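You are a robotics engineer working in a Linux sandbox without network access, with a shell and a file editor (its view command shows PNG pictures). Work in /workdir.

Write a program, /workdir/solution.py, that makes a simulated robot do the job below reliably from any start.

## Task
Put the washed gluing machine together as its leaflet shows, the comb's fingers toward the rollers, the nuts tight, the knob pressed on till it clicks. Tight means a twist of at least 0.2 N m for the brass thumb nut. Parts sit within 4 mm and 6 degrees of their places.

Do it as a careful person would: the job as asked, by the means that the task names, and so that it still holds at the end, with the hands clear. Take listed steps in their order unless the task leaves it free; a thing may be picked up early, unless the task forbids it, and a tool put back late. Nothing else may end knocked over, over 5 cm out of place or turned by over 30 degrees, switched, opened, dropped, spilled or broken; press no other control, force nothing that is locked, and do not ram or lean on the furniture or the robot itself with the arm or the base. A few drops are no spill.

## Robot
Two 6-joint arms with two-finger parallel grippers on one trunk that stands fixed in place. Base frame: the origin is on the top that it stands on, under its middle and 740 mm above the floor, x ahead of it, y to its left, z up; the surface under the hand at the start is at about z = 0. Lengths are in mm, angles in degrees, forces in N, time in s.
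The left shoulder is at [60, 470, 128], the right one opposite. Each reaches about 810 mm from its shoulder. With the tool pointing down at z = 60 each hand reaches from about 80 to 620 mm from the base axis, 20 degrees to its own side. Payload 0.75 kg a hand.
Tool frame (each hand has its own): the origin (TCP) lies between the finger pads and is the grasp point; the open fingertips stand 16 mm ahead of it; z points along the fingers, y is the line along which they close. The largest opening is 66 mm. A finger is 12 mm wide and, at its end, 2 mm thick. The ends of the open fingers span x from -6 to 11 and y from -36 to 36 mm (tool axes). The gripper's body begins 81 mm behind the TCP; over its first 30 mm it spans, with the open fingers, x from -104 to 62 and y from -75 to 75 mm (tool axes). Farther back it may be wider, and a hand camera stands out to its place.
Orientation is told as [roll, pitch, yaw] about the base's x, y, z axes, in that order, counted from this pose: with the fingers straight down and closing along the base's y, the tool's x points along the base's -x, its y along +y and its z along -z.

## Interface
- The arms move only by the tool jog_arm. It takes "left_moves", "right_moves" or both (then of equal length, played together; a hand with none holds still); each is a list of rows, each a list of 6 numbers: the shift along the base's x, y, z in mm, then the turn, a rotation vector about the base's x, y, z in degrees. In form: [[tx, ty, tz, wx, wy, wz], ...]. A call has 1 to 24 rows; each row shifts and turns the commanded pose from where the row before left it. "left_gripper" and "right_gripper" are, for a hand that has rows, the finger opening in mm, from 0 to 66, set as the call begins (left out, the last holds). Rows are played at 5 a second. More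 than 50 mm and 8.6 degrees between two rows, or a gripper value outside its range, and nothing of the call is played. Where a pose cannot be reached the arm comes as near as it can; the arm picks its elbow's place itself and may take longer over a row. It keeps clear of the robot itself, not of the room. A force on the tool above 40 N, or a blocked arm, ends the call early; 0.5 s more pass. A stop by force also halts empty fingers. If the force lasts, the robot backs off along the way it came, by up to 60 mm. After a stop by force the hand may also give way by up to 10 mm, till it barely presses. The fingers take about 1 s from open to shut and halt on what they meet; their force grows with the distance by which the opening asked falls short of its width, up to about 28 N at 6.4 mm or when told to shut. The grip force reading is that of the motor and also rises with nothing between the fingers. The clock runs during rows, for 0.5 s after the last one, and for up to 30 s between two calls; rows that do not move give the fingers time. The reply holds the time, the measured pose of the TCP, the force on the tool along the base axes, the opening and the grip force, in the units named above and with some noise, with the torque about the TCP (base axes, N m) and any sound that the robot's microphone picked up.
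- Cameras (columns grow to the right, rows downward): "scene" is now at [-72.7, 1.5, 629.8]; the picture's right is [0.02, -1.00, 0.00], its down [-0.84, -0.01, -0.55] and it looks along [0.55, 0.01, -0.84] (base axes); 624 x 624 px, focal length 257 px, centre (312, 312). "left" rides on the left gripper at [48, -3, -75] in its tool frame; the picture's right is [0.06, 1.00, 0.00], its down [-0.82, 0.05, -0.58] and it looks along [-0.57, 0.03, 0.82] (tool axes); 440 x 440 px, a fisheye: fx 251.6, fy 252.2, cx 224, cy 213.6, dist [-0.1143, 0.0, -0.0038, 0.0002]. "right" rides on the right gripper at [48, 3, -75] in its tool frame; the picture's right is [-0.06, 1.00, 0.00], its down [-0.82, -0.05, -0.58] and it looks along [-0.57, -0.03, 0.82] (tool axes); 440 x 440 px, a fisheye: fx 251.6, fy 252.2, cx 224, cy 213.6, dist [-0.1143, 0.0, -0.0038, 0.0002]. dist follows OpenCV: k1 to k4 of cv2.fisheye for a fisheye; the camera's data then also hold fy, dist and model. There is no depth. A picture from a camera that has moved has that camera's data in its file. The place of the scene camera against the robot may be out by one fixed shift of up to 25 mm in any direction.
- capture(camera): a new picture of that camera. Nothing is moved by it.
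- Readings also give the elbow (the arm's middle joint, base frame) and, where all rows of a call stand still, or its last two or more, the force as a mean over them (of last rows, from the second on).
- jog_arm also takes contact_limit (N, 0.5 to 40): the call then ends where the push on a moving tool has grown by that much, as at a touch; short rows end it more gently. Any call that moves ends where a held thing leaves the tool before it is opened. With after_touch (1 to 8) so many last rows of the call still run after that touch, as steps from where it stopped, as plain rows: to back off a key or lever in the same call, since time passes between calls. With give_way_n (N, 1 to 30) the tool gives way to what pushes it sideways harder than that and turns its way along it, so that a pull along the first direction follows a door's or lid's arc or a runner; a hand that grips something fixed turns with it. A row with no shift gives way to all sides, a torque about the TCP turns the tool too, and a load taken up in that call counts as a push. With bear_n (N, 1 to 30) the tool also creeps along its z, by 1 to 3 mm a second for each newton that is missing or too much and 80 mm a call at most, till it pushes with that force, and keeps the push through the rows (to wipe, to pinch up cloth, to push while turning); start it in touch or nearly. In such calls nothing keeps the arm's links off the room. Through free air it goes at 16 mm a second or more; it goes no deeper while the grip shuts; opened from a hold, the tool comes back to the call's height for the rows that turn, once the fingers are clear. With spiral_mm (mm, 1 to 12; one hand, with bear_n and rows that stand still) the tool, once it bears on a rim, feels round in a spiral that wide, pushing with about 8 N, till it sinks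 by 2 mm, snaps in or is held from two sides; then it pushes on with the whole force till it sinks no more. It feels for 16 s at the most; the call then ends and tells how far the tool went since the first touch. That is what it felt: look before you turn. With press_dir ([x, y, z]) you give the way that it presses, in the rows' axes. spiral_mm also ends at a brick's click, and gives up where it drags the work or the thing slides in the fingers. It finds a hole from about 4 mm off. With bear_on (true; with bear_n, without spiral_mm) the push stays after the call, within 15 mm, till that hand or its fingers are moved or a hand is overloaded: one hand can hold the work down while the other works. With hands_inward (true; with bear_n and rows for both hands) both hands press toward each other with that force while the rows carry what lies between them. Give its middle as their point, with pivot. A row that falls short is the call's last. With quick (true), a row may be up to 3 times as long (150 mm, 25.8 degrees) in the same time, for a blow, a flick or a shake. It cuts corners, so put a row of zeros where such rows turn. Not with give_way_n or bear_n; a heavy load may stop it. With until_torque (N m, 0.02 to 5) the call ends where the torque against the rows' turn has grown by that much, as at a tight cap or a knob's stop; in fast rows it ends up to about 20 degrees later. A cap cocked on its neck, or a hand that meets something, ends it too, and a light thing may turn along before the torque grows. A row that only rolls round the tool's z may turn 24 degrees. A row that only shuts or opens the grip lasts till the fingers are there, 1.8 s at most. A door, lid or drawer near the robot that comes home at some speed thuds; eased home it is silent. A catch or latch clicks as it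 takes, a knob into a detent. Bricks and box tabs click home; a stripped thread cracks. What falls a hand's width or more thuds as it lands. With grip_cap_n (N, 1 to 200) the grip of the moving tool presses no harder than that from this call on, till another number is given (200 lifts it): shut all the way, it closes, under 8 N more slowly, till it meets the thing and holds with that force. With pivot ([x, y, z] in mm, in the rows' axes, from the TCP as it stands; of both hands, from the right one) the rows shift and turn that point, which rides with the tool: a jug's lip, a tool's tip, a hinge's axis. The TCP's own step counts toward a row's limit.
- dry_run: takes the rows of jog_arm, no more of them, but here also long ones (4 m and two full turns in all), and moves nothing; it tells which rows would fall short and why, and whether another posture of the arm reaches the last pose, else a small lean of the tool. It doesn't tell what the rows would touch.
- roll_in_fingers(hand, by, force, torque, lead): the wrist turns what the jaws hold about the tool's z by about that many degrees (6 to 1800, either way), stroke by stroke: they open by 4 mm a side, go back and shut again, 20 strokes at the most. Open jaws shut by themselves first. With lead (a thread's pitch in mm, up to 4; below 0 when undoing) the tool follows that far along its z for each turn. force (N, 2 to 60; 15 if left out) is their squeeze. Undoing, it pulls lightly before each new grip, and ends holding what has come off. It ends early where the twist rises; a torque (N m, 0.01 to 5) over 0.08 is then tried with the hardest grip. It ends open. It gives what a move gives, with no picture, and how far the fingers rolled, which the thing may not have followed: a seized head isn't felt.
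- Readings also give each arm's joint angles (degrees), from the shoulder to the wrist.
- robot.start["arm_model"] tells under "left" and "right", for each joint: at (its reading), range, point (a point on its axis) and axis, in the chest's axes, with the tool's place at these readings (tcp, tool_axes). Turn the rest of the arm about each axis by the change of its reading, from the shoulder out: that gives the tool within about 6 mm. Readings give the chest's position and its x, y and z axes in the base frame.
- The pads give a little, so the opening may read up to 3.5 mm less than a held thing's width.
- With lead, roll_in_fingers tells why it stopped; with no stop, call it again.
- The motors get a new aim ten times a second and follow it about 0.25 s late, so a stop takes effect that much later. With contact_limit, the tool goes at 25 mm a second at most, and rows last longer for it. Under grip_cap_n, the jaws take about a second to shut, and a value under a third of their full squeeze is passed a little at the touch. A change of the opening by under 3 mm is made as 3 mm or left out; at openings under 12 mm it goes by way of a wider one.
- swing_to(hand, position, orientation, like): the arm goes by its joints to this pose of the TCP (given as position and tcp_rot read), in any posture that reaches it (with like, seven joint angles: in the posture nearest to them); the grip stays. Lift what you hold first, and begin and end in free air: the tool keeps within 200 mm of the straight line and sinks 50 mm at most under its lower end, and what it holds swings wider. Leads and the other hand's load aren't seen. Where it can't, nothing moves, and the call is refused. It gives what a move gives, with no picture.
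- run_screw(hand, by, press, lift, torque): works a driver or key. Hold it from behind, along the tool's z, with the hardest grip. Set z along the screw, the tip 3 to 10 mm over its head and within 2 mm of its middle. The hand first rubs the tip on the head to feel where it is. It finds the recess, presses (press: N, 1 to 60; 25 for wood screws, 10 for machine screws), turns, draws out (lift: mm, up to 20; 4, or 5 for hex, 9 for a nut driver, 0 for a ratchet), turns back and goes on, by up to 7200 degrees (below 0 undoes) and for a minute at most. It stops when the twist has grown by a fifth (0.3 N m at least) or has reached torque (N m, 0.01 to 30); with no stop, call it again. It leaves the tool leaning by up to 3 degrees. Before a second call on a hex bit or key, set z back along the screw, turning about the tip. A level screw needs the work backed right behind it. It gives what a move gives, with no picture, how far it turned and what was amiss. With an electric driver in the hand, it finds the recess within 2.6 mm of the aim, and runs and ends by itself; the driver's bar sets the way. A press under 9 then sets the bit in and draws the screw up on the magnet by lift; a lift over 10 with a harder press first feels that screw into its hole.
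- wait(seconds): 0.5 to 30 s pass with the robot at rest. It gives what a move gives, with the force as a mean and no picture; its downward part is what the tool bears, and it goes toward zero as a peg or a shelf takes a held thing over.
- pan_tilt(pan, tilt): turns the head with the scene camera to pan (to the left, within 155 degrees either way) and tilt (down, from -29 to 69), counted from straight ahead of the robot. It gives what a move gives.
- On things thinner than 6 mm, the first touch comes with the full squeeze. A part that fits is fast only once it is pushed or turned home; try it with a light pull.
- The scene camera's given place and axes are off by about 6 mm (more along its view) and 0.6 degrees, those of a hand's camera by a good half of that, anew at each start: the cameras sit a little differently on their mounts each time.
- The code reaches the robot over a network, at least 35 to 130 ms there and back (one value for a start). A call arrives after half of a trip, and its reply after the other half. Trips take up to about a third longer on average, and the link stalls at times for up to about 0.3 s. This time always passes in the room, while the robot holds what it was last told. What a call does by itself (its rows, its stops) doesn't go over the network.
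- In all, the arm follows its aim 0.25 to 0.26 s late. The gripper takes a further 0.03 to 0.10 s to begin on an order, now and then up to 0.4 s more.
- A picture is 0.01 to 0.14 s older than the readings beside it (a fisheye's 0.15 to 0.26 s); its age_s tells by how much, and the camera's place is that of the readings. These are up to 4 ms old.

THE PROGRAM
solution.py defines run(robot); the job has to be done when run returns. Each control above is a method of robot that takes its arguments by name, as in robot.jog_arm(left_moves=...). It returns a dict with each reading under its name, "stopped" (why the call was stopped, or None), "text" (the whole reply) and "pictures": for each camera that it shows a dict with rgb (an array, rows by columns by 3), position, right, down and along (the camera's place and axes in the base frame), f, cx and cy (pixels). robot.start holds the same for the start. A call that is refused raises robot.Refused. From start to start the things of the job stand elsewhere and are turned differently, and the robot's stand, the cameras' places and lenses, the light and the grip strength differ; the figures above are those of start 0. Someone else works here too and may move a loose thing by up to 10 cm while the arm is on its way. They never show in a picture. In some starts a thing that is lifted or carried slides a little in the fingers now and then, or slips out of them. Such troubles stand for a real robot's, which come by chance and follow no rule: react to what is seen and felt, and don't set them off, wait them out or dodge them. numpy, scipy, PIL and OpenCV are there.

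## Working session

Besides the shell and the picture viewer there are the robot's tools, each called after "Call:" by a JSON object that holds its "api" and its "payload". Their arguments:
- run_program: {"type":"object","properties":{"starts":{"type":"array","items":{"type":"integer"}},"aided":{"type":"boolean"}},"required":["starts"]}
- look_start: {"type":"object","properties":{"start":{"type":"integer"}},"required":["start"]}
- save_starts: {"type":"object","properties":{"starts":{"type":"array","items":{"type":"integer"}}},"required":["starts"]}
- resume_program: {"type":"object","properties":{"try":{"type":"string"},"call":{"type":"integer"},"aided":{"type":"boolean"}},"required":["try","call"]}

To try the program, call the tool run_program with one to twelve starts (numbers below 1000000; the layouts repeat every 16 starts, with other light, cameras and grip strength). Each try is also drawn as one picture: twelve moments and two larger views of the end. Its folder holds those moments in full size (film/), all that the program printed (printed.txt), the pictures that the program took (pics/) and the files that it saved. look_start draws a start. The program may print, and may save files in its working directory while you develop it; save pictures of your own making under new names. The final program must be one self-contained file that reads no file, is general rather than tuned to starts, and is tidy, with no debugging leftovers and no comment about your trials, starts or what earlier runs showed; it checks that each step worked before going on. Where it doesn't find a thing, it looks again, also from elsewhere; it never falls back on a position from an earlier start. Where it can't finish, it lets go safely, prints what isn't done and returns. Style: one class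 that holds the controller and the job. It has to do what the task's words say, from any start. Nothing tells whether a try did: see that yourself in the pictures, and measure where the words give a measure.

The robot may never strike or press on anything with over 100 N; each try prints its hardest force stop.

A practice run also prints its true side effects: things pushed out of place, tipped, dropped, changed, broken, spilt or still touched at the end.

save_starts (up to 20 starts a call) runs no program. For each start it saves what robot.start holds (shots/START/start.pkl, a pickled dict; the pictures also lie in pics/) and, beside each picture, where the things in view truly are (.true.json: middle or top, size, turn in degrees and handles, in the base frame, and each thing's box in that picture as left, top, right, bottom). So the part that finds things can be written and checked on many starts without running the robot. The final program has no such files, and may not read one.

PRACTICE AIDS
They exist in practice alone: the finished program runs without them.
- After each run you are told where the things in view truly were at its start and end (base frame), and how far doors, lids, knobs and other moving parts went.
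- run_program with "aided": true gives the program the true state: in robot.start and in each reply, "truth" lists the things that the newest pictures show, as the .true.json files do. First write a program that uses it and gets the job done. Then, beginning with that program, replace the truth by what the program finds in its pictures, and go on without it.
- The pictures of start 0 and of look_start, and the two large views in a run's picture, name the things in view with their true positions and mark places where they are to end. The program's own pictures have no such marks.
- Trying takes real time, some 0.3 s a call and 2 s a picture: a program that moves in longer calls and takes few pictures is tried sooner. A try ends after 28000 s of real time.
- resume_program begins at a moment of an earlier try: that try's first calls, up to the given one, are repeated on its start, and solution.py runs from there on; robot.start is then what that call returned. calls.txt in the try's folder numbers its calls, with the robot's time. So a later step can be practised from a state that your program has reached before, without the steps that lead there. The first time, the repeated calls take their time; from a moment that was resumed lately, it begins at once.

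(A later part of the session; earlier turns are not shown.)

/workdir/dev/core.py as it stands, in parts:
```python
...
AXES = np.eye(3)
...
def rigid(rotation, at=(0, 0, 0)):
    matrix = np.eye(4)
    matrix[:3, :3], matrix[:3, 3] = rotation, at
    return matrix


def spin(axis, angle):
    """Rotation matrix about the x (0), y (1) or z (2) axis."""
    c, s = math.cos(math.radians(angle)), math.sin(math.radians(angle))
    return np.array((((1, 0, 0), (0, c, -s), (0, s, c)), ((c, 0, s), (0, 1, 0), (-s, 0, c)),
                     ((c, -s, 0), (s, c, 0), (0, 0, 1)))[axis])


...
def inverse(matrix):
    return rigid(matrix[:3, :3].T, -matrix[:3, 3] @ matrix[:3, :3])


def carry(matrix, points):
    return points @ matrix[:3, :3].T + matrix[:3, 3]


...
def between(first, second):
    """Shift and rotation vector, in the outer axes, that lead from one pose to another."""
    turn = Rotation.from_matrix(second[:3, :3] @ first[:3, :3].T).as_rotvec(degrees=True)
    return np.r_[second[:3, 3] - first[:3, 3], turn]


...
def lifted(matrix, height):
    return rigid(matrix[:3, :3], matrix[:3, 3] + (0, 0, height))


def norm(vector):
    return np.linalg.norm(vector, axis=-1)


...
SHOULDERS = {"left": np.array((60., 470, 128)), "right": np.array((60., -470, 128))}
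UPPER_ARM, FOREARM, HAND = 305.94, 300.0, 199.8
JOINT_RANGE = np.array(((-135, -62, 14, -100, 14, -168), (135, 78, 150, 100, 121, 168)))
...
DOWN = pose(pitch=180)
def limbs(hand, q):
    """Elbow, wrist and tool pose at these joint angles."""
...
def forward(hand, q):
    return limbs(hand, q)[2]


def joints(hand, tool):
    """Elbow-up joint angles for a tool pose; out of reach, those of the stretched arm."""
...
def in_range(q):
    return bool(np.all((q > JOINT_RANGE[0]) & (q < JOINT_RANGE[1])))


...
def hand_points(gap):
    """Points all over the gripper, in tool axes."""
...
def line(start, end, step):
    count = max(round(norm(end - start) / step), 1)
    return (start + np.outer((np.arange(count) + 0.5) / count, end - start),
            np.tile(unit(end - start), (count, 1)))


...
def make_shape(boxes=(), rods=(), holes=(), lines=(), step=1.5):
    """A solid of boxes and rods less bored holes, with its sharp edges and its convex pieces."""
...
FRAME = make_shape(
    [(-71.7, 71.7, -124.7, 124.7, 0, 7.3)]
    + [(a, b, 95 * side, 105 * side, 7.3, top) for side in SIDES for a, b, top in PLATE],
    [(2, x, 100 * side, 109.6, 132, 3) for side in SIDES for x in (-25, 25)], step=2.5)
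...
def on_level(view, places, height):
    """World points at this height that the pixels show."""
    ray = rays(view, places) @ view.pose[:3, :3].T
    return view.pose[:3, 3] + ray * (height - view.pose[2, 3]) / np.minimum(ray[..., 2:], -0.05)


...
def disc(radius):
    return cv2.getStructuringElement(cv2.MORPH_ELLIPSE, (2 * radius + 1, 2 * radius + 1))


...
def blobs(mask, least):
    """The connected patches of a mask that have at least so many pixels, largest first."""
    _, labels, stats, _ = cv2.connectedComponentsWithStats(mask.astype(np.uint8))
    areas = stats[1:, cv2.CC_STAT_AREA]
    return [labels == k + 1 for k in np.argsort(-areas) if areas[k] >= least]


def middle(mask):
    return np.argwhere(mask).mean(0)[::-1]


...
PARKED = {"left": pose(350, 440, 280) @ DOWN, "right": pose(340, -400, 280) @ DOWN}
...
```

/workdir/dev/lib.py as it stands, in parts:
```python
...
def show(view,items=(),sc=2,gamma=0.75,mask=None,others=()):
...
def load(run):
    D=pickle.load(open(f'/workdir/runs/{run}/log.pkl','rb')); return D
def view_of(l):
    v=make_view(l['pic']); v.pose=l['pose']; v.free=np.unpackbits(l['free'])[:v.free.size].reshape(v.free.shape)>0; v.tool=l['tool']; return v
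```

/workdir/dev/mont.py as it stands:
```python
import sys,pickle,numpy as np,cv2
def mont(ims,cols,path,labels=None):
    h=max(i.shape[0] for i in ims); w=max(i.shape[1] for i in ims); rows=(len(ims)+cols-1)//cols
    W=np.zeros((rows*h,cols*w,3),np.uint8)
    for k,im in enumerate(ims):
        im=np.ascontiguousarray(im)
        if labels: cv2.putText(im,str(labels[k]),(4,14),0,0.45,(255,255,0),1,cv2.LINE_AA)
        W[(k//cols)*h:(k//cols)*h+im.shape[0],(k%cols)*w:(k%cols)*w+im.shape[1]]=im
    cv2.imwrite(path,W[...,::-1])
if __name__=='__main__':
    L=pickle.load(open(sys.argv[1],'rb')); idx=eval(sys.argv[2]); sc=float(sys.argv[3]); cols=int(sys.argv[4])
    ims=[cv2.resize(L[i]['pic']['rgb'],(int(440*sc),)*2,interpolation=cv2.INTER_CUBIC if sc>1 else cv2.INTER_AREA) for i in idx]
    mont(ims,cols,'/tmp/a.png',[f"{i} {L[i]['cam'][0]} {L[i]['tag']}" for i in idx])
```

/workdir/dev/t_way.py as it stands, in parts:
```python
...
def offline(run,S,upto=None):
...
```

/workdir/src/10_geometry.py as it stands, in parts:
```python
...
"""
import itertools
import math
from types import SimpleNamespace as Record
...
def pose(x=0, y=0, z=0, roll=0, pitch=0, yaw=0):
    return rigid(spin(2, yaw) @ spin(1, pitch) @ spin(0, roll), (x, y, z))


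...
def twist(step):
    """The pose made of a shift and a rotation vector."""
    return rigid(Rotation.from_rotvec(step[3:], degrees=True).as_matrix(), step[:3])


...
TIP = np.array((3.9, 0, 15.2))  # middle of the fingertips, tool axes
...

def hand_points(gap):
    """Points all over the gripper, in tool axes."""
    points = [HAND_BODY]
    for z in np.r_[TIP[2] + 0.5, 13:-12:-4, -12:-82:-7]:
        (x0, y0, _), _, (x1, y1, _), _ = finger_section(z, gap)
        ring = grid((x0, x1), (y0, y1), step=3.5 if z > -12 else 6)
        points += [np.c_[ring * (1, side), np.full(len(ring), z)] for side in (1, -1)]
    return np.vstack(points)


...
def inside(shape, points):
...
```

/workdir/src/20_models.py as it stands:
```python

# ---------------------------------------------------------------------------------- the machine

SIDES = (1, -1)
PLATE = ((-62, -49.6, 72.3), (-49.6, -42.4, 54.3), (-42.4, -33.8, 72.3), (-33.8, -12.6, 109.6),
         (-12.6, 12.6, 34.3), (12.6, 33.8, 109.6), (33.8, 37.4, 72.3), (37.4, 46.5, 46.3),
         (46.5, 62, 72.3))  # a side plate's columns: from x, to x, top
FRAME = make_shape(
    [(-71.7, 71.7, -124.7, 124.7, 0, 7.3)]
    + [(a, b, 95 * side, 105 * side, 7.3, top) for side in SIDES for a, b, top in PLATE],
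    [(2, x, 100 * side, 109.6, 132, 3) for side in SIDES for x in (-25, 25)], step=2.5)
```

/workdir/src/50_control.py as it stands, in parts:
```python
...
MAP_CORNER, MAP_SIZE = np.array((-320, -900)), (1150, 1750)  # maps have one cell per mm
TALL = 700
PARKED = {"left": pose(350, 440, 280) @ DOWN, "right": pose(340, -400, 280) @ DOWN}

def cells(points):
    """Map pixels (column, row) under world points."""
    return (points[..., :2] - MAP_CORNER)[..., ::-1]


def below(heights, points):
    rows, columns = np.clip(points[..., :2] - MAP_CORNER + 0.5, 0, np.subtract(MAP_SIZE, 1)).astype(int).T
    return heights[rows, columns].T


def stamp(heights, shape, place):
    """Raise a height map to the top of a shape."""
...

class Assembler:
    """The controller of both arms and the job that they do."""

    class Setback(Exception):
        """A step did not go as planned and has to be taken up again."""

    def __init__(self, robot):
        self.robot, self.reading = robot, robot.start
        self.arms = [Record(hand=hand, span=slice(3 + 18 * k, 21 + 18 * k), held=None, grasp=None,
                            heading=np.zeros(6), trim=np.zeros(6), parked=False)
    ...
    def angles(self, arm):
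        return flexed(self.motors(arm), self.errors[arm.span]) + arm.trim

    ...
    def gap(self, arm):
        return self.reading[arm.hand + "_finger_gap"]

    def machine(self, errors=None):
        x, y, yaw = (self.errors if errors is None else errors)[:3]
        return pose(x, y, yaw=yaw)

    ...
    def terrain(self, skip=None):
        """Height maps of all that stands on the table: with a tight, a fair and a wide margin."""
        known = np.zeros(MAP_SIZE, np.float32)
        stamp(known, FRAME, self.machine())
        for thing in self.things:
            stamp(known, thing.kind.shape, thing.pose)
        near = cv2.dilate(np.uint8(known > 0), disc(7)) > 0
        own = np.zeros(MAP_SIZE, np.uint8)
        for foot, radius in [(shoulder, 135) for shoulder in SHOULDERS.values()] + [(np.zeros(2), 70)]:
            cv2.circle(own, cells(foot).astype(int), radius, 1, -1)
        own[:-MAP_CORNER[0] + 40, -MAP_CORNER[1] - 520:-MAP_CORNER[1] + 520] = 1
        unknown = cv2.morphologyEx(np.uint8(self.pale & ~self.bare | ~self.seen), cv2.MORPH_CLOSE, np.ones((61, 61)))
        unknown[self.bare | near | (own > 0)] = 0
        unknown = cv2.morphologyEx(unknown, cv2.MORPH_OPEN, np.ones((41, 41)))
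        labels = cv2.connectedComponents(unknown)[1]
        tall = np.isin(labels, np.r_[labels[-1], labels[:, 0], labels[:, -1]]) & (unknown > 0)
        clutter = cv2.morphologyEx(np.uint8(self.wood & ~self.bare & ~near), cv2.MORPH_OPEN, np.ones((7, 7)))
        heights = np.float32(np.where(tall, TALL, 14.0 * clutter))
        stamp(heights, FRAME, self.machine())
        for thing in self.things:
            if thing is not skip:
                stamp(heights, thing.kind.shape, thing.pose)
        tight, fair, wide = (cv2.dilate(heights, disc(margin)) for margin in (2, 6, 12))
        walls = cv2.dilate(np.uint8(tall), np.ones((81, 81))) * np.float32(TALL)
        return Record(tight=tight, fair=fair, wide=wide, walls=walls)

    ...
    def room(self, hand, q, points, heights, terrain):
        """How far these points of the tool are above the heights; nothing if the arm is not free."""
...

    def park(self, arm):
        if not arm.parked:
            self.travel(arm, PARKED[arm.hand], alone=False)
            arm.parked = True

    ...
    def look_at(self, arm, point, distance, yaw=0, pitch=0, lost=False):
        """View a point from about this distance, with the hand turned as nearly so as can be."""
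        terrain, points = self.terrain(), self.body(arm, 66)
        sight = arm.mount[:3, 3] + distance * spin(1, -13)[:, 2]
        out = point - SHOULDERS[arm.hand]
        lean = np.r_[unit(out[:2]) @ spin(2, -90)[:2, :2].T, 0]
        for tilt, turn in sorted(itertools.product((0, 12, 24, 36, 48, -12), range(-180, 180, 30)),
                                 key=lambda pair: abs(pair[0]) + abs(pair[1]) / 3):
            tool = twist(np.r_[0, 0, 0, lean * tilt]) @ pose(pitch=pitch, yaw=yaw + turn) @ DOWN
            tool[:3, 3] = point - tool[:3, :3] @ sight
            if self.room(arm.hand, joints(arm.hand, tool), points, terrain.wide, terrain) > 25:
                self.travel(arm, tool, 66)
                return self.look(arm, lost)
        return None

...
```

View /tmp/a.png

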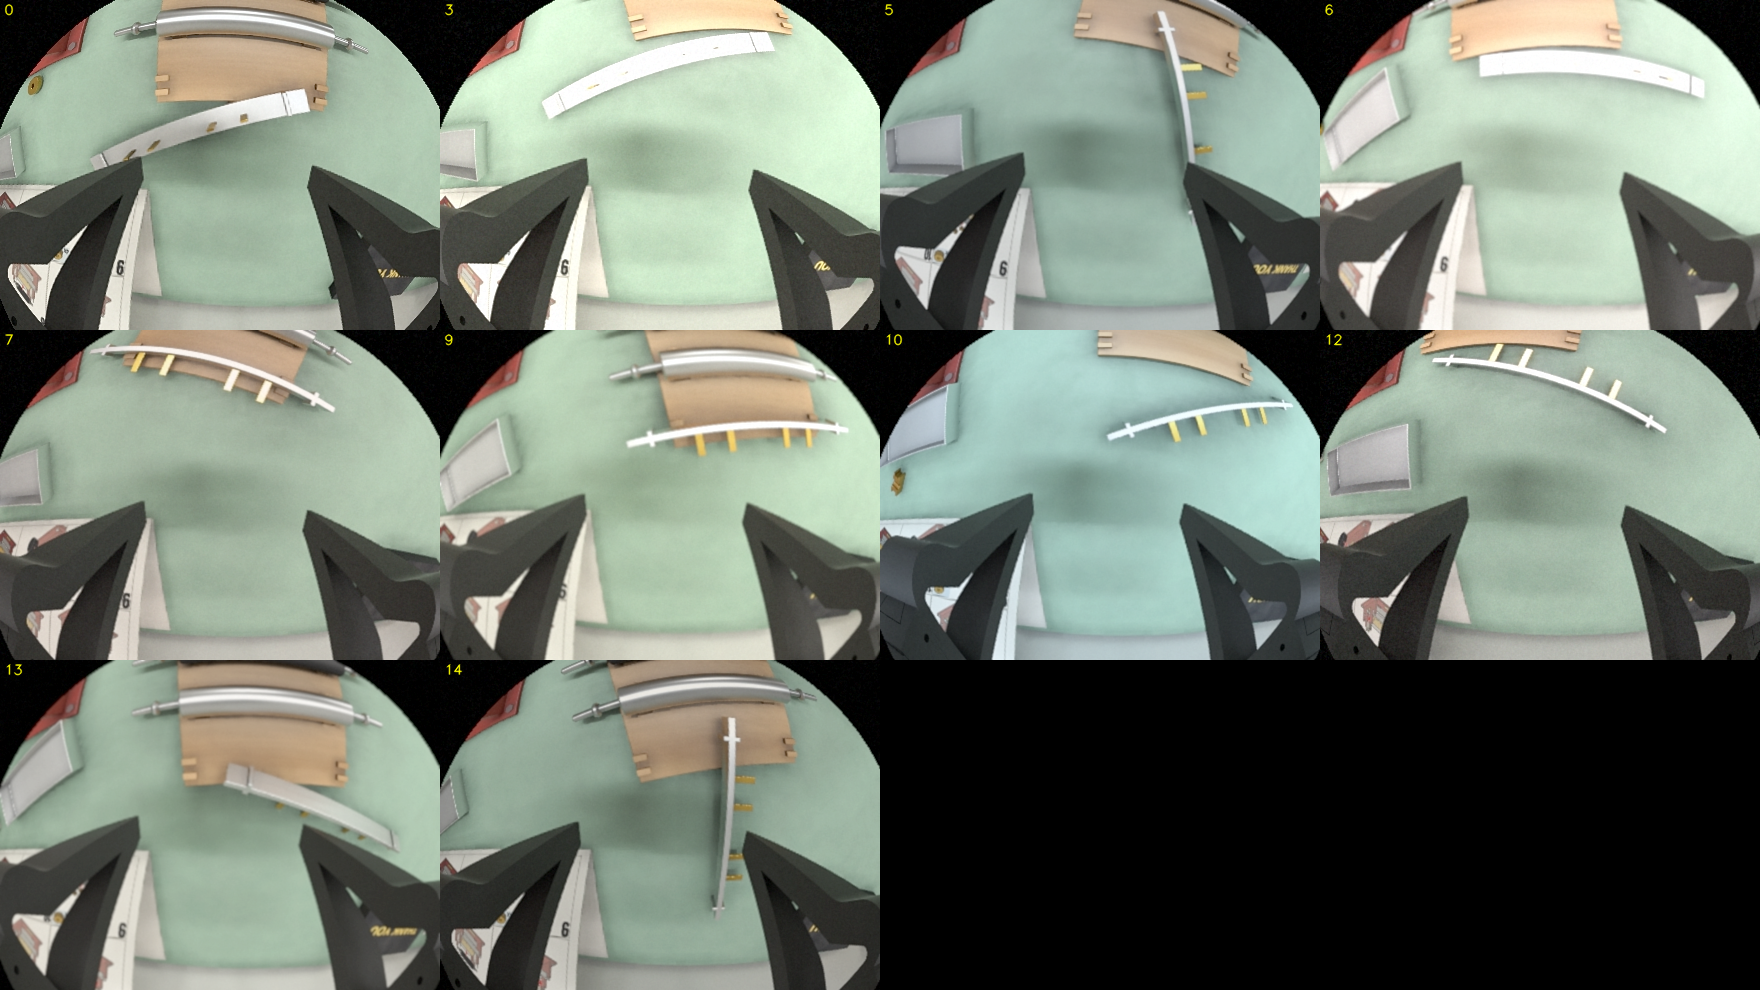

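```bash
cd /workdir && cat >> src/20_models.py <<'EOF'


def make_kind(name, tint, shape, grips, flips=(), axis=None):
    """A sort of part.  Its own axes are those of the machine when it is in place.

    A grip is the point between the fingertips, the direction in which they close, and the width.
    Flips and turns about the axis leave the part as it was.
    """
    turns = [np.eye(4)]
    if axis is not None:
        turns = [rigid(spin(axis, angle)) for angle in range(0, 360, 15)]
    for flip in flips:
        turns += [rigid(spin(flip, 180)) @ turn for turn in turns]
    cloud = np.vstack(shape.pieces + [shape.points[::4]])
    return Record(name=name, tint=tint, shape=shape, grips=grips, axis=axis, turns=turns,
                  cloud=np.unique(cloud.round(1), axis=0), holds=None)


def block(half, grooves):
    """A bearing or a spacer: a core between two flanges, grooved for the shafts."""
    return make_shape(
        [(-12, 12, -5.85, 5.85, -half, half)] + [(-16, 16, 5.85 * s, 9.5 * s, -half, half) for s in SIDES],
        holes=[(1, 0, half * end, -9.5, 9.5, 5.6) for end in grooves],
        lines=[((5.6 * s, -9.5, half * end), (5.6 * s, 9.5, half * end)) for s in SIDES for end in grooves])


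def roller(body, shaft, collars, right_end=-112):
    return make_shape(rods=[(1, 0, 0, -70, 70, body), (1, 0, 0, right_end, 112, shaft)]
                      + [(1, 0, 0, *collar) for collar in collars], step=2)


X, Y, Z = AXES
BEARING = make_kind("bearing", "bronze", block(8, (1,)), [((0, 0, 0), Y, 19), ((0, 0, -2.6), Y, 19)], (2,))
SPACER = make_kind("spacer", "white", block(21, SIDES), [((0, 0, 9), Y, 19)], (0, 2))
CAP = make_kind("cap bar", "black", make_shape(
    [(-35, 35, -9, 9, -6, 6)], holes=[(2, 25 * s, 0, -6, 6, 4) for s in SIDES]), [((0, 0, -1), Y, 18)], (0, 2))
NUT = make_kind("nut", "brass", make_shape(
    rods=[(2, 0, 0, -3.5, 6.5, 13), (2, 0, 0, -6.5, -3.5, 7)], holes=[(2, 0, 0, -6.5, 6.5, 3.7)]),
    [((0, 0, -1.5), Y, 26)], axis=2)
PAN = make_kind("pan", "grey", make_shape(
    [(-34, 34, -80, 80, -14, -12)] + [(32 * s, 34 * s, -80, 80, -14, 14) for s in SIDES]
    + [(-34, 34, 78 * s, 80 * s, -14, 14) for s in SIDES], step=2.5), [((33, 0, 0), X, 2)], (2,))
BRASS = make_kind("brass roller", "brass", roller(
    26, 5, ((86, 90, 8.2), (-90, -86, 8.2), (-114, -112, 8.2)), -128), [((0, 0, -3), X, 52)], axis=1)
RUBBER = make_kind("rubber roller", "black", roller(
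    16, 5, ((86, 90, 8.2), (-90, -86, 8.2))), [((0, 0, -3), X, 32)], (2,), axis=1)
STEEL = make_kind("steel roller", "grey", roller(
    15, 4, ((90.3, 94.2, 7.3), (-94.2, -90.3, 7.3))), [((0, 0, -3), X, 30)], (2,), axis=1)
COMB = make_kind("comb", "white", make_shape(
    [(-2.65, 2.65, -111, 111, -11, 11)] + [(-6.3, 6.3, 90.2 * s, 93.5 * s, -11, 11) for s in SIDES]
    + [(2.65, 25, y - 3, y + 3, 1, 3) for y in (-54, -27, 27, 54)], step=2), [((0, 0, -2), X, 5.3)])
KNOB = make_kind("knob", "black", make_shape(
    rods=[(1, 0, 0, -14.5, 14.5, 20.5)], holes=[(1, 0, 0, 0, 14.5, 5.2)]), [((0, 0, 0), X, 41)], axis=1)
EOF
cd dev && cat > t_knob.py <<'EOF'
from lib import *
ims=[];lab=[]
for S in (0,3,5,6,7,9,10,13,14,12):
    D=load(f'010_start{S}')
    best=[]
    for i,l in enumerate(D['log']):
        v=view_of(l)
        dark=(v.bright<-1.0)&v.free
        for b in blobs(cv2.morphologyEx(np.uint8(dark),cv2.MORPH_OPEN,disc(7)),300):
            p=on_level(v,middle(b),28)
            if p[0]>150 and p[1]<50 and p[0]<620 and p[1]>-560:
                best.append((b.sum(),i,middle(b),p))
    best.sort(key=lambda t:-t[0])
    for a,i,m,p in best[:2]:
        v=view_of(D['log'][i]); im=show(v,(),1,gamma=0.5)
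        im=cv2.getRectSubPix(im,(90,90),tuple(map(float,m))); ims.append(cv2.resize(im,None,fx=3,fy=3,interpolation=cv2.INTER_CUBIC)); lab.append(f'{S}/{i} {p[0]:.0f} {p[1]:.0f}')
mont(ims,6,'/tmp/a.png',lab)
EOF
python t_knob.py
```

```text
(no output)
```

View /tmp/a.png

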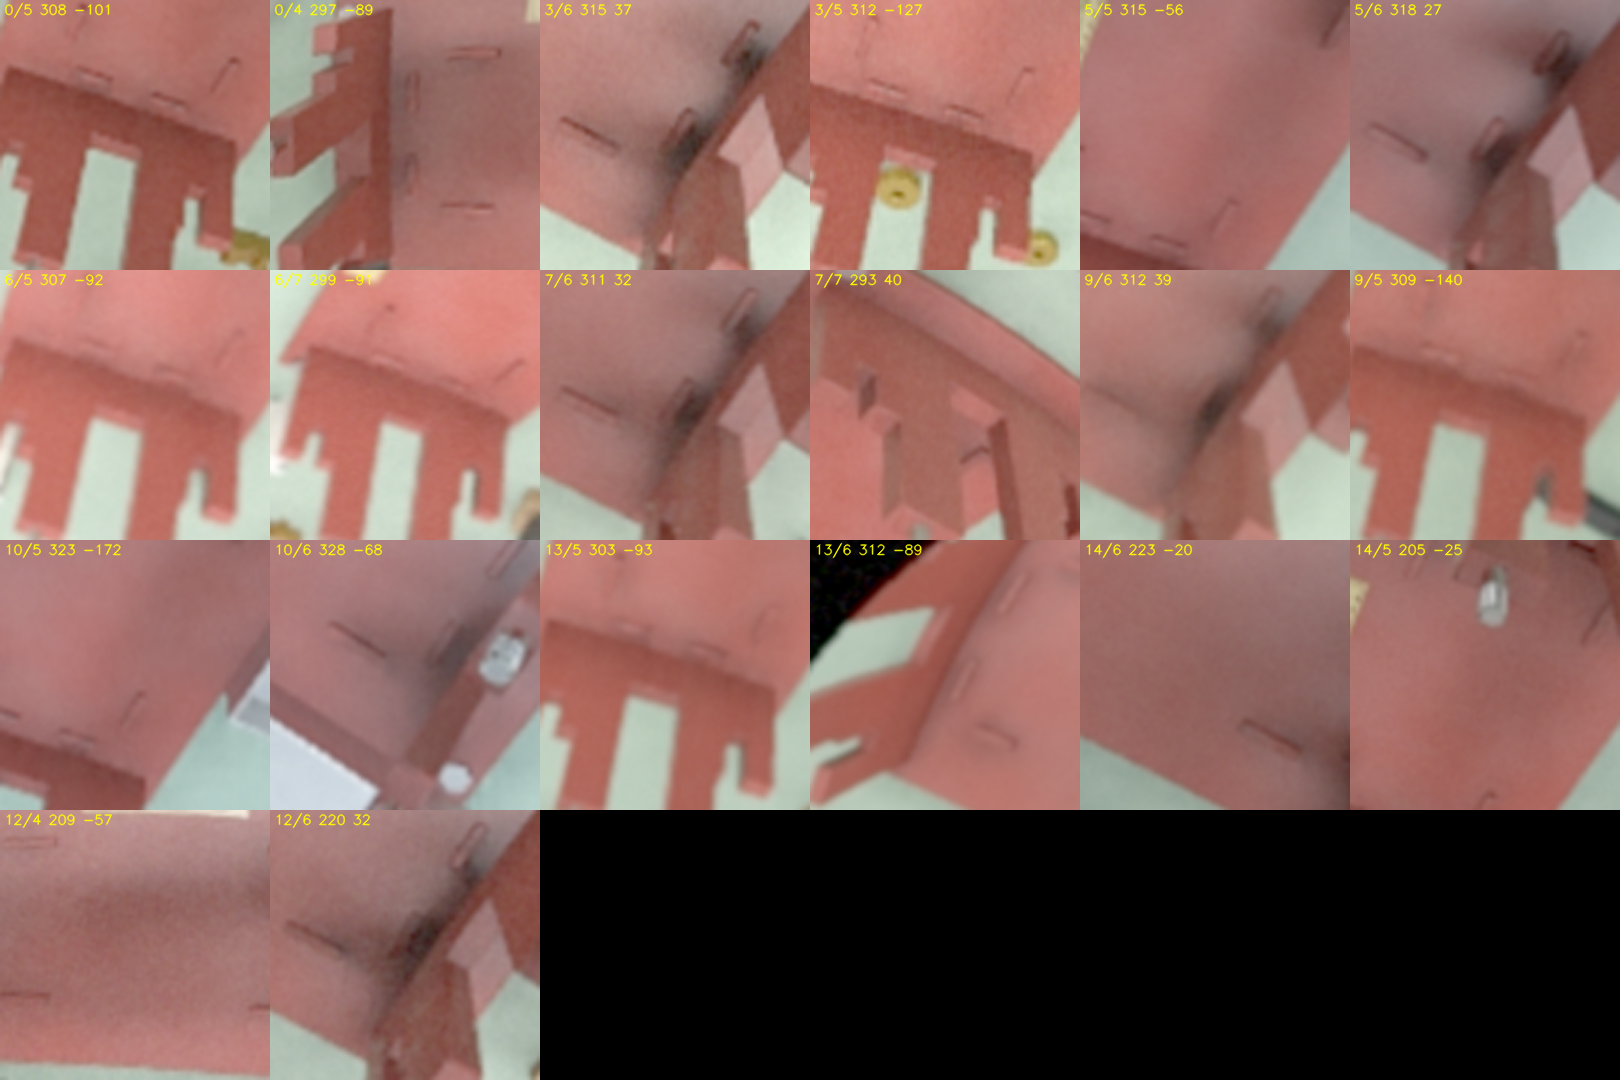

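```bash
cd /workdir && python - <<'EOF'
import re
p='src/50_control.py'; s=open(p).read()
a=s.index('        heights = np.float32(np.where(tall, TALL'); b=s.index('    def park(self, arm):')
new='''        heights = np.float32(14 * clutter)
        stamp(heights, FRAME, self.machine())
        for thing in self.things:
            if thing is not skip:
                stamp(heights, thing.kind.shape, thing.pose)
        tight, fair, wide = (cv2.dilate(heights, disc(margin)) for margin in (2, 6, 12))
        walls = np.uint8(tall)
        cv2.line(walls, cells(np.zeros(2)).astype(int), cells(np.array((-90, 0))).astype(int), 1, 50)
        walls = sum(sign * cv2.distanceTransform(mask, cv2.DIST_L2, 5)
                    for sign, mask in ((1, 1 - walls), (-1, walls)))
        return Record(tight=tight, fair=fair, wide=wide, walls=walls)

    def body(self, arm, gap=None):
        """Points of the gripper and of what it holds, in tool axes."""
        points = hand_points(self.gap(arm) if gap is None else gap)
        if arm.held:
            points = np.vstack((points, carry(arm.grasp, arm.held.kind.cloud)))
        return points

    def travel(self, arm, goal, gap=None, alone=True):
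        """Take the tool through free air to a pose, over whatever lies in between."""
        def raised(q, height, radii=(0, 600)):
            tool = forward(arm.hand, q)
            tool = lifted(tool, max(height - tool[2, 3], 0))
            *out, up = tool[:3, 3] - HAND * tool[:3, 2] - SHOULDERS[arm.hand]
            radius = min(np.clip(norm(out), *radii), math.sqrt(max(598 ** 2 - up ** 2, 1)))
            tool[:2, 3] += np.array(out) * (radius / norm(out) - 1)
            return np.clip(joints(arm.hand, tool), *JOINT_RANGE)

        def rooms(path, heights):
            return np.array([room(arm.hand, q, points, heights, terrain.walls) for a, b in zip(path, path[1:])
                             for q in np.linspace(a, b, int(np.abs(b - a).max() / 1.5) + 2)])

        for other in self.arms:
            if alone and other is not arm:
                self.park(other)
        terrain, arm.trim = self.terrain(), np.zeros(6)
        points = np.vstack([self.body(arm, g) for g in {self.gap(arm), self.gap(arm) if gap is None else gap}])
        start, end = self.angles(arm), joints(arm.hand, goal)
        ends = [rooms((q, q), terrain.wide)[0] for q in (start, end)]
        best = np.inf, None
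        for radii, height in itertools.product(((0, 600), (300, 460), (370, 370)), (0, 100, 160, 200, 260)):
            path = [start, raised(start, height), raised(start, height, radii),
                    raised(end, height, radii), raised(end, height), end]
            lack = np.maximum(18 - rooms(path, terrain.wide), 0)
            best = min(best, (lack @ lack + height / 2, path), key=lambda pair: pair[0])
            if lack.max() <= max(18 - min(ends), 0) < 12:
                break
        margins = rooms(best[1], terrain.tight)
        if margins.min() < min(0, margins[0] - 3):
            raise self.Setback(f"no free way for the {arm.hand} arm")
        self.follow(arm, best[1][1:], 24 if arm.held else 34, rest=2, gap=gap)

'''
s=s[:a]+new+s[b:]
s=s.replace('''class Assembler:
''','''def room(hand, q, points, heights, walls):
    """How far an arm, and these points of its tool, keep from the heights, the walls and its foot."""
    elbow, wrist, tool = limbs(hand, q)
    corner = SHOULDERS[hand] + 300 * (spin(2, q[0]) @ spin(1, q[1] - 11.3))[:, 2]
    points = carry(tool, points)
    return min((points[:, 2] - below(heights, points)).min(), below(walls, points).min() - 10,
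               below(walls, np.vstack((corner, np.linspace(elbow, wrist, 5)))).min() - 32,
               norm(points[:, :2] - SHOULDERS[hand][:2]).min() - 85)


class Assembler:
''')
s=s.replace("TALL = 700\n","")
s=s.replace('''            if self.room(arm.hand, joints(arm.hand, tool), points, terrain.wide, terrain) > 25:
''','''            q = joints(arm.hand, tool)
            if in_range(q) and room(arm.hand, q, points, terrain.wide, terrain.walls) > 20:
''')
open(p,'w').write(s)
EOF
cd dev && cat > t_way2.py <<'EOF'
from t_way import *
import time
for S in (2,8,6,9,12,13,5,7):
    a,D=offline(f'010_start{S}',S)
    st=a.reading; a.reading=dict(st)
    def follow(arm,path,*x,**k):
        T=forward(arm.hand,path[-1]); r=Rotation.from_matrix((T@inverse(DOWN))[:3,:3]).as_euler('xyz',degrees=True)
        a.reading[arm.hand+'_position']=T[:3,3]; a.reading[arm.hand+'_tcp_rot']=r; arm.parked=False
    a.follow=follow; a.look=lambda *x:True
    a.errors[3:]=0
    for arm in a.arms: arm.mount=arm.given
    R,L=a.arms; t=time.time(); out=''
    for arm,p in ((L,(130,200)),(L,(310,260)),(L,(480,220)),(R,(140,-330)),(R,(130,-60)),(R,(310,-220)),(R,(490,-110)),(R,(500,-400)),(R,(320,-420))):
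        try: out+=' '+('ok' if a.look_at(arm,np.array((*p,0.)),300) else 'noview')
        except a.Setback as e: out+=' NOWAY'
    print(S,out,round(time.time()-t,1))
EOF
python t_way2.py
```

```text
2  ok ok ok ok ok ok ok ok ok 1.9
8  NOWAY NOWAY NOWAY noview NOWAY NOWAY NOWAY NOWAY NOWAY 2.5
6  ok ok ok noview ok ok ok ok ok 1.9
9  ok ok ok ok ok ok ok ok ok 2.2
12  ok ok ok ok ok ok ok NOWAY ok 2.3
13  ok ok ok noview ok ok ok ok ok 2.0
5  ok ok ok noview ok ok ok ok ok 1.9
7  ok ok ok ok ok ok ok ok ok 2.0
```

```bash
cd /workdir/dev && cat > t_way3.py <<'EOF'
from t_way import *
def parts(a,arm,q):
    t=a.terrain(); hand=arm.hand
    elbow, wrist, tool = limbs(hand, q)
    corner = SHOULDERS[hand] + 300 * (spin(2, q[0]) @ spin(1, q[1] - 11.3))[:, 2]
    P = carry(tool, a.body(arm,66))
    print(hand,q,'tcp',tool[:3,3],'h %.0f wall %.0f corner'%((P[:,2]-below(t.wide,P)).min(),below(t.walls,P).min()),corner,below(t.walls,np.vstack((corner, np.linspace(elbow, wrist, 5)))))
a,D=offline('010_start8',8)
for arm in a.arms: parts(a,arm,a.angles(arm)); parts(a,arm,joints(arm.hand,PARKED[arm.hand]))
print(a.errors[:3])
for S in range(16):
    st=pickle.load(open(f'/workdir/shots/{S}/start.pkl','rb')); print(S,st['left_position'],st['right_position'])
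EOF
python t_way3.py
```

```text
right [ 50.29  18.82  61.41  -0.02 101.20  49.98] tcp [ 308.80 -170.50  268.80] h 238 wall 32 corner [  85.07 -439.81  425.42] [161.99 198.68 248.00 246.78 187.76 138.00]
right [14.04 -1.47 82.66 -0.00 98.81 14.04] tcp [ 340.00 -400.00  280.00] h 264 wall 111 corner [  -4.32 -486.08  420.58] [100.38 127.42 138.48 149.00 169.00 187.00]
left [-52.23  32.26  41.95  -0.08 106.99 -51.84] tcp [334.10 115.90 268.60] h 252 wall 7 corner [125.74 385.17 408.15] [282.22 313.99 258.77 203.54 155.00 111.00]
left [-5.91 -0.92 82.12  0.00 98.80 -5.91] tcp [350.00 440.00 280.00] h 264 wall 165 corner [ -3.17 476.53 421.20] [142.60 174.96 216.30 256.84 290.62 242.27]
[207.75   3.07   0.00]
0 [395.9, 469.2, 262.4] [360.6, -335.0, 269.9]
1 [278.4, 76.2, 268.0] [313.1, -162.6, 269.2]
2 [283.4, 54.8, 268.2] [278.5, -218.7, 325.9]
3 [300.0, 470.0, 314.1] [270.3, -229.2, 318.4]
4 [286.7, 30.2, 267.4] [327.0, -260.3, 270.0]
5 [284.5, 48.0, 268.5] [312.6, -278.4, 321.7]
6 [276.4, 83.2, 268.8] [293.6, -197.2, 269.4]
7 [395.8, 471.5, 263.6] [362.1, -420.3, 270.0]
8 [334.1, 115.9, 268.6] [308.8, -170.5, 268.8]
9 [300.0, 469.4, 323.5] [307.7, -283.6, 331.8]
10 [395.5, 469.1, 264.8] [308.3, -416.7, 271.3]
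11 [395.3, 469.0, 262.5] [403.4, -432.9, 269.5]
12 [299.8, 469.6, 323.1] [283.7, -308.1, 331.4]
13 [280.7, 68.8, 267.7] [282.3, -213.6, 297.4]
14 [396.4, 469.0, 298.0] [311.5, -448.0, 305.0]
15 [284.5, 45.6, 268.3] [336.8, -248.0, 269.9]
```

View /workdir/shots/8/pics/000_scene.png

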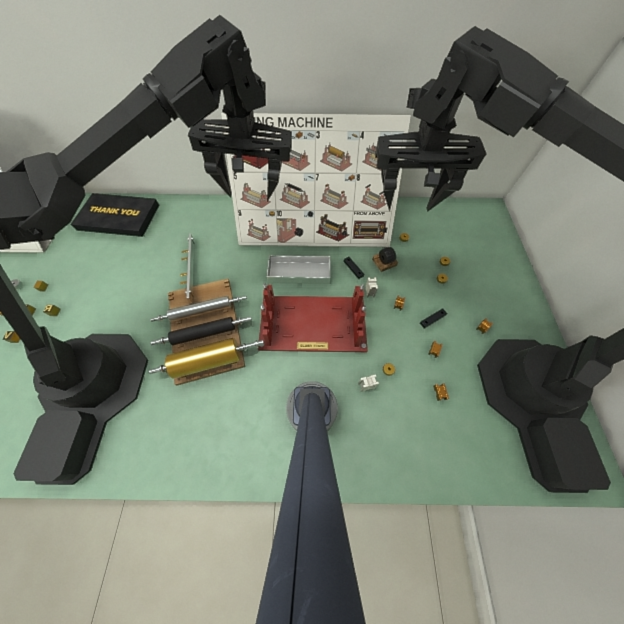

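```bash
cd /workdir && python - <<'EOF'
p='src/50_control.py'; s=open(p).read()
s=s.replace("((0, 600), (300, 460), (370, 370))","((0, 600), (300, 460), (370, 370), (290, 290))")
open(p,'w').write(s)
EOF
cat > src/45_plan.py <<'EOF'


# ---------------------------------------------------------------------------------- grasps

def holds(kind):
    """Every way to hold a kind of part: its pose in the tool, and its width there."""
    if kind.holds is None:
        kind.holds = []
        for (point, closing, width), side in itertools.product(kind.grips, SIDES):
            points = hand_points(width + 6)
            for angle in range(0, 360, 9):
                along = twist(np.r_[0, 0, 0, closing * angle])[:3, :3] @ (X if closing[2] else -Z)
                axes = np.column_stack((np.cross(side * closing, along), side * closing, along))
                tool = rigid(axes, point - axes @ TIP)
                if not inside(kind.shape, carry(tool, points)).any():
                    kind.holds.append(Record(grasp=inverse(tool), width=width))
    return kind.holds


def backed(tool, distance):
    return tool @ pose(z=-distance)


def stance_cost(hand, tool, gap, terrain):
    """How poor a tool pose is for taking or leaving a part, with its way in; infinite if it is barred."""
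    way = [joints(hand, backed(tool, distance)) for distance in (0, 6, 14, 26, 50)]
    if not all(map(in_range, way)):
        return np.inf
    points = hand_points(gap)
    cost = lean_cost(tool) + max(35 - way[0][2], 0) / 8
    for heights, penalty in ((terrain.wide, 1), (terrain.fair, 4), (terrain.tight, np.inf)):
        least = min(room(hand, q, points, heights, terrain.walls) for q in way)
        if least > 1.5:
            return cost + max(5 - least, 0) / 2
        cost += penalty
    return cost


def lean_cost(tool):
    return (1 + tool[2, 2]) * 30 + tool[2, 1] ** 2 * 40


def best_stance(hand, places, hold, gap, terrain):
    """The cheapest of the tool poses that hold a part in one of these equal poses."""
    best = np.inf, None
    for tool in sorted((place @ inverse(hold.grasp) for place in places), key=lean_cost):
        if tool[2, 2] > -0.55 or lean_cost(tool) >= best[0]:
            break
        best = min(best, (stance_cost(hand, tool, gap, terrain), tool), key=lambda pair: pair[0])
    return best


def plan_move(hands, kind, start, goals, terrain):
    """The best way to carry a part from its pose to one of the goals without letting go."""
    starts = [start @ turn for turn in kind.turns]
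    bounds = [sum(min(lean_cost(place @ inverse(hold.grasp)) for place in places) for places in (starts, goals))
              for hold in holds(kind)]
    best = Record(cost=np.inf)
    for k, hand in itertools.product(np.argsort(bounds), hands):
        if bounds[k] >= best.cost:
            break
        hold = holds(kind)[k]
        first, pick = best_stance(hand, starts, hold, min(hold.width + 12, 66), terrain)
        if first < best.cost:
            second, place = best_stance(hand, goals, hold, hold.width + 5, terrain)
            if first + second < best.cost:
                best = Record(cost=first + second, hand=hand, hold=hold, pick=pick, place=place)
    return best if best.cost < np.inf else None
EOF
python - <<'EOF'
p='/workdir/src/50_control.py'; s=open(p).read()
a=s.index('class Assembler:')
open('/workdir/src/40_table.py','w').write(s[:a].rstrip('\n')+'\n')
open(p,'w').write('\n\n'+s[a:])
p='/workdir/src/10_geometry.py'; s=open(p).read()
s=s.replace("import itertools\n","import functools\nimport itertools\n").replace("def hand_points(gap):","@functools.lru_cache(None)\ndef hand_points(gap):")
open(p,'w').write(s)
EOF
cat > dev/truth.py <<'EOF'
import json,glob
def true_things(S):
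    T=json.load(open(glob.glob(f'/workdir/shots/{S%16}/pics/*scene*.true.json')[0]))['things']; out=[]
    for t in T:
        n=t['name']; c=t['centre']; y=t['yaw']
        if 'bearing' in n: out.append(Record(kind=BEARING,pose=pose(*c,roll=t['tilt'],yaw=y+90)))
        elif 'spacer' in n: out.append(Record(kind=SPACER,pose=pose(*c,yaw=y+90)))
        elif 'cap' in n: out.append(Record(kind=CAP,pose=pose(*c,yaw=y+90)))
        elif 'nut' in n: out.append(Record(kind=NUT,pose=pose(c[0],c[1],6.5)))
        elif 'pan' in n: out.append(Record(kind=PAN,pose=pose(*c,yaw=y+90)))
        elif 'roller' in n:
            k={'brass':BRASS,'rubber':RUBBER,'steel':STEEL}[n.split()[0]]
            out.append(Record(kind=k,pose=pose(*c,yaw=y+180)@pose(y=8*(k is BRASS))))
    return out
EOF
cd dev && cat > t_plan.py <<'EOF'
from t_way import *
import time
exec(open('truth.py').read())
for S in (0,5,9,14):
    a,D=offline(f'010_start{S}',S); a.things=true_things(S)
    if S==0:
        vs=[view_of(l) for l in D['log']]
        mont([show(vs[i],[(t.kind.shape,t.pose) for t in a.things],1.5) for i in (9,13,15,17)],2,'/tmp/a.png')
    for t in a.things:
        if t.kind in (BEARING,):
            up=t.pose[2,2]>0
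            for side in SIDES:
                g=a.machine()@pose(0,100*side,42.3 if up else 100.3,roll=0 if up else 180)
                t0=time.time(); p=plan_move(('right','left'),t.kind,t.pose,[g@u for u in t.kind.turns],a.terrain(t))
                print(S,t.pose[:2,3],up,side,(p.hand,round(p.cost,1),p.pick[:3,2],p.place[:3,2]) if p else None,round(time.time()-t0,2))
EOF
python t_plan.py
```

```text
0 [157.00  75.00] True 1 ('left', np.float64(2.8), array([ 0.11, -0.11, -0.99]), array([-0.16,  0.00, -0.99])) 0.25
0 [157.00  75.00] True -1 ('right', np.float64(2.8), array([-0.11,  0.11, -0.99]), array([-0.16,  0.00, -0.99])) 0.19
0 [ 230.00 -333.00] False 1 None 0.17
0 [ 230.00 -333.00] False -1 ('right', np.float64(1.0), array([ 0.00, -0.00, -1.00]), array([-0.00, -0.00, -1.00])) 0.14
0 [ 410.00 -177.00] True 1 None 0.28
0 [ 410.00 -177.00] True -1 ('right', np.float64(2.8), array([ 0.16,  0.01, -0.99]), array([-0.16,  0.00, -0.99])) 0.17
0 [ 305.00 -315.00] False 1 ('right', np.float64(25.6), array([-0.66, -0.25, -0.71]), array([ 0.71, -0.01, -0.71])) 0.18
0 [ 305.00 -315.00] False -1 ('right', np.float64(1.0), array([ 0.00, -0.00, -1.00]), array([-0.00, -0.00, -1.00])) 0.14
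5 [ 491.00 -535.00] True 1 ('right', np.float64(2.8), array([ 0.10, -0.12, -0.99]), array([ 0.16, -0.00, -0.99])) 0.15
5 [ 491.00 -535.00] True -1 ('right', np.float64(2.8), array([ 0.10, -0.12, -0.99]), array([-0.16,  0.00, -0.99])) 0.17
5 [ 306.00 -320.00] False 1 ('right', np.float64(3.9), array([ 0.29,  0.10, -0.95]), array([ 0.31, -0.00, -0.95])) 0.13
5 [ 306.00 -320.00] False -1 ('right', np.float64(1.0), array([-0.00, -0.00, -1.00]), array([-0.00, -0.00, -1.00])) 0.15
5 [ 256.00 -213.00] True 1 ('right', np.float64(3.8), array([ 0.16,  0.00, -0.99]), array([ 0.16, -0.00, -0.99])) 0.22
5 [ 256.00 -213.00] True -1 ('right', np.float64(3.8), array([ 0.16,  0.00, -0.99]), array([-0.16,  0.00, -0.99])) 0.25
5 [ 150.00 -363.00] False 1 ('right', np.float64(5.2), array([-0.31,  0.03, -0.95]), array([ 0.31, -0.00, -0.95])) 0.16
5 [ 150.00 -363.00] False -1 ('right', np.float64(5.2), array([-0.31,  0.03, -0.95]), array([-0.31,  0.00, -0.95])) 0.17
9 [ 373.00 -411.00] True 1 None 0.38
9 [ 373.00 -411.00] True -1 None 0.38
9 [ 230.00 -333.00] False 1 ('right', np.float64(3.9), array([-0.31,  0.01, -0.95]), array([ 0.31,  0.00, -0.95])) 0.15
9 [ 230.00 -333.00] False -1 ('right', np.float64(1.0), array([-0.00, -0.00, -1.00]), array([-0.00, -0.00, -1.00])) 0.16
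9 [ 133.00 -149.00] True 1 ('right', np.float64(2.8), array([ 0.10,  0.12, -0.99]), array([ 0.16,  0.00, -0.99])) 0.14
9 [ 133.00 -149.00] True -1 ('right', np.float64(2.8), array([ 0.10,  0.12, -0.99]), array([ 0.16,  0.00, -0.99])) 0.17
9 [ 288.00 -413.00] False 1 None 0.25
9 [ 288.00 -413.00] False -1 None 0.25
14 [ 101.00 -326.00] True 1 ('right', np.float64(2.8), array([-0.10, -0.12, -0.99]), array([-0.16, -0.00, -0.99])) 0.15
14 [ 101.00 -326.00] True -1 ('right', np.float64(2.8), array([-0.10, -0.12, -0.99]), array([ 0.16,  0.00, -0.99])) 0.15
14 [  21.00 -292.00] False 1 ('right', np.float64(1.7), array([ 0.16,  0.00, -0.99]), array([ 0.16,  0.00, -0.99])) 0.16
14 [  21.00 -292.00] False -1 ('right', np.float64(1.7), array([ 0.16,  0.00, -0.99]), array([-0.16, -0.00, -0.99])) 0.16
14 [ 514.00 -420.00] True 1 ('right', np.float64(2.8), array([-0.08,  0.14, -0.99]), array([-0.16, -0.00, -0.99])) 0.17
14 [ 514.00 -420.00] True -1 ('right', np.float64(2.8), array([-0.08,  0.14, -0.99]), array([ 0.16,  0.00, -0.99])) 0.17
14 [ 235.00 -446.00] False 1 ('right', np.float64(1.0), array([ 0.00, -0.00, -1.00]), array([-0.00, -0.00, -1.00])) 0.15
14 [ 235.00 -446.00] False -1 ('right', np.float64(1.0), array([ 0.00, -0.00, -1.00]), array([-0.00, -0.00, -1.00])) 0.15
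```

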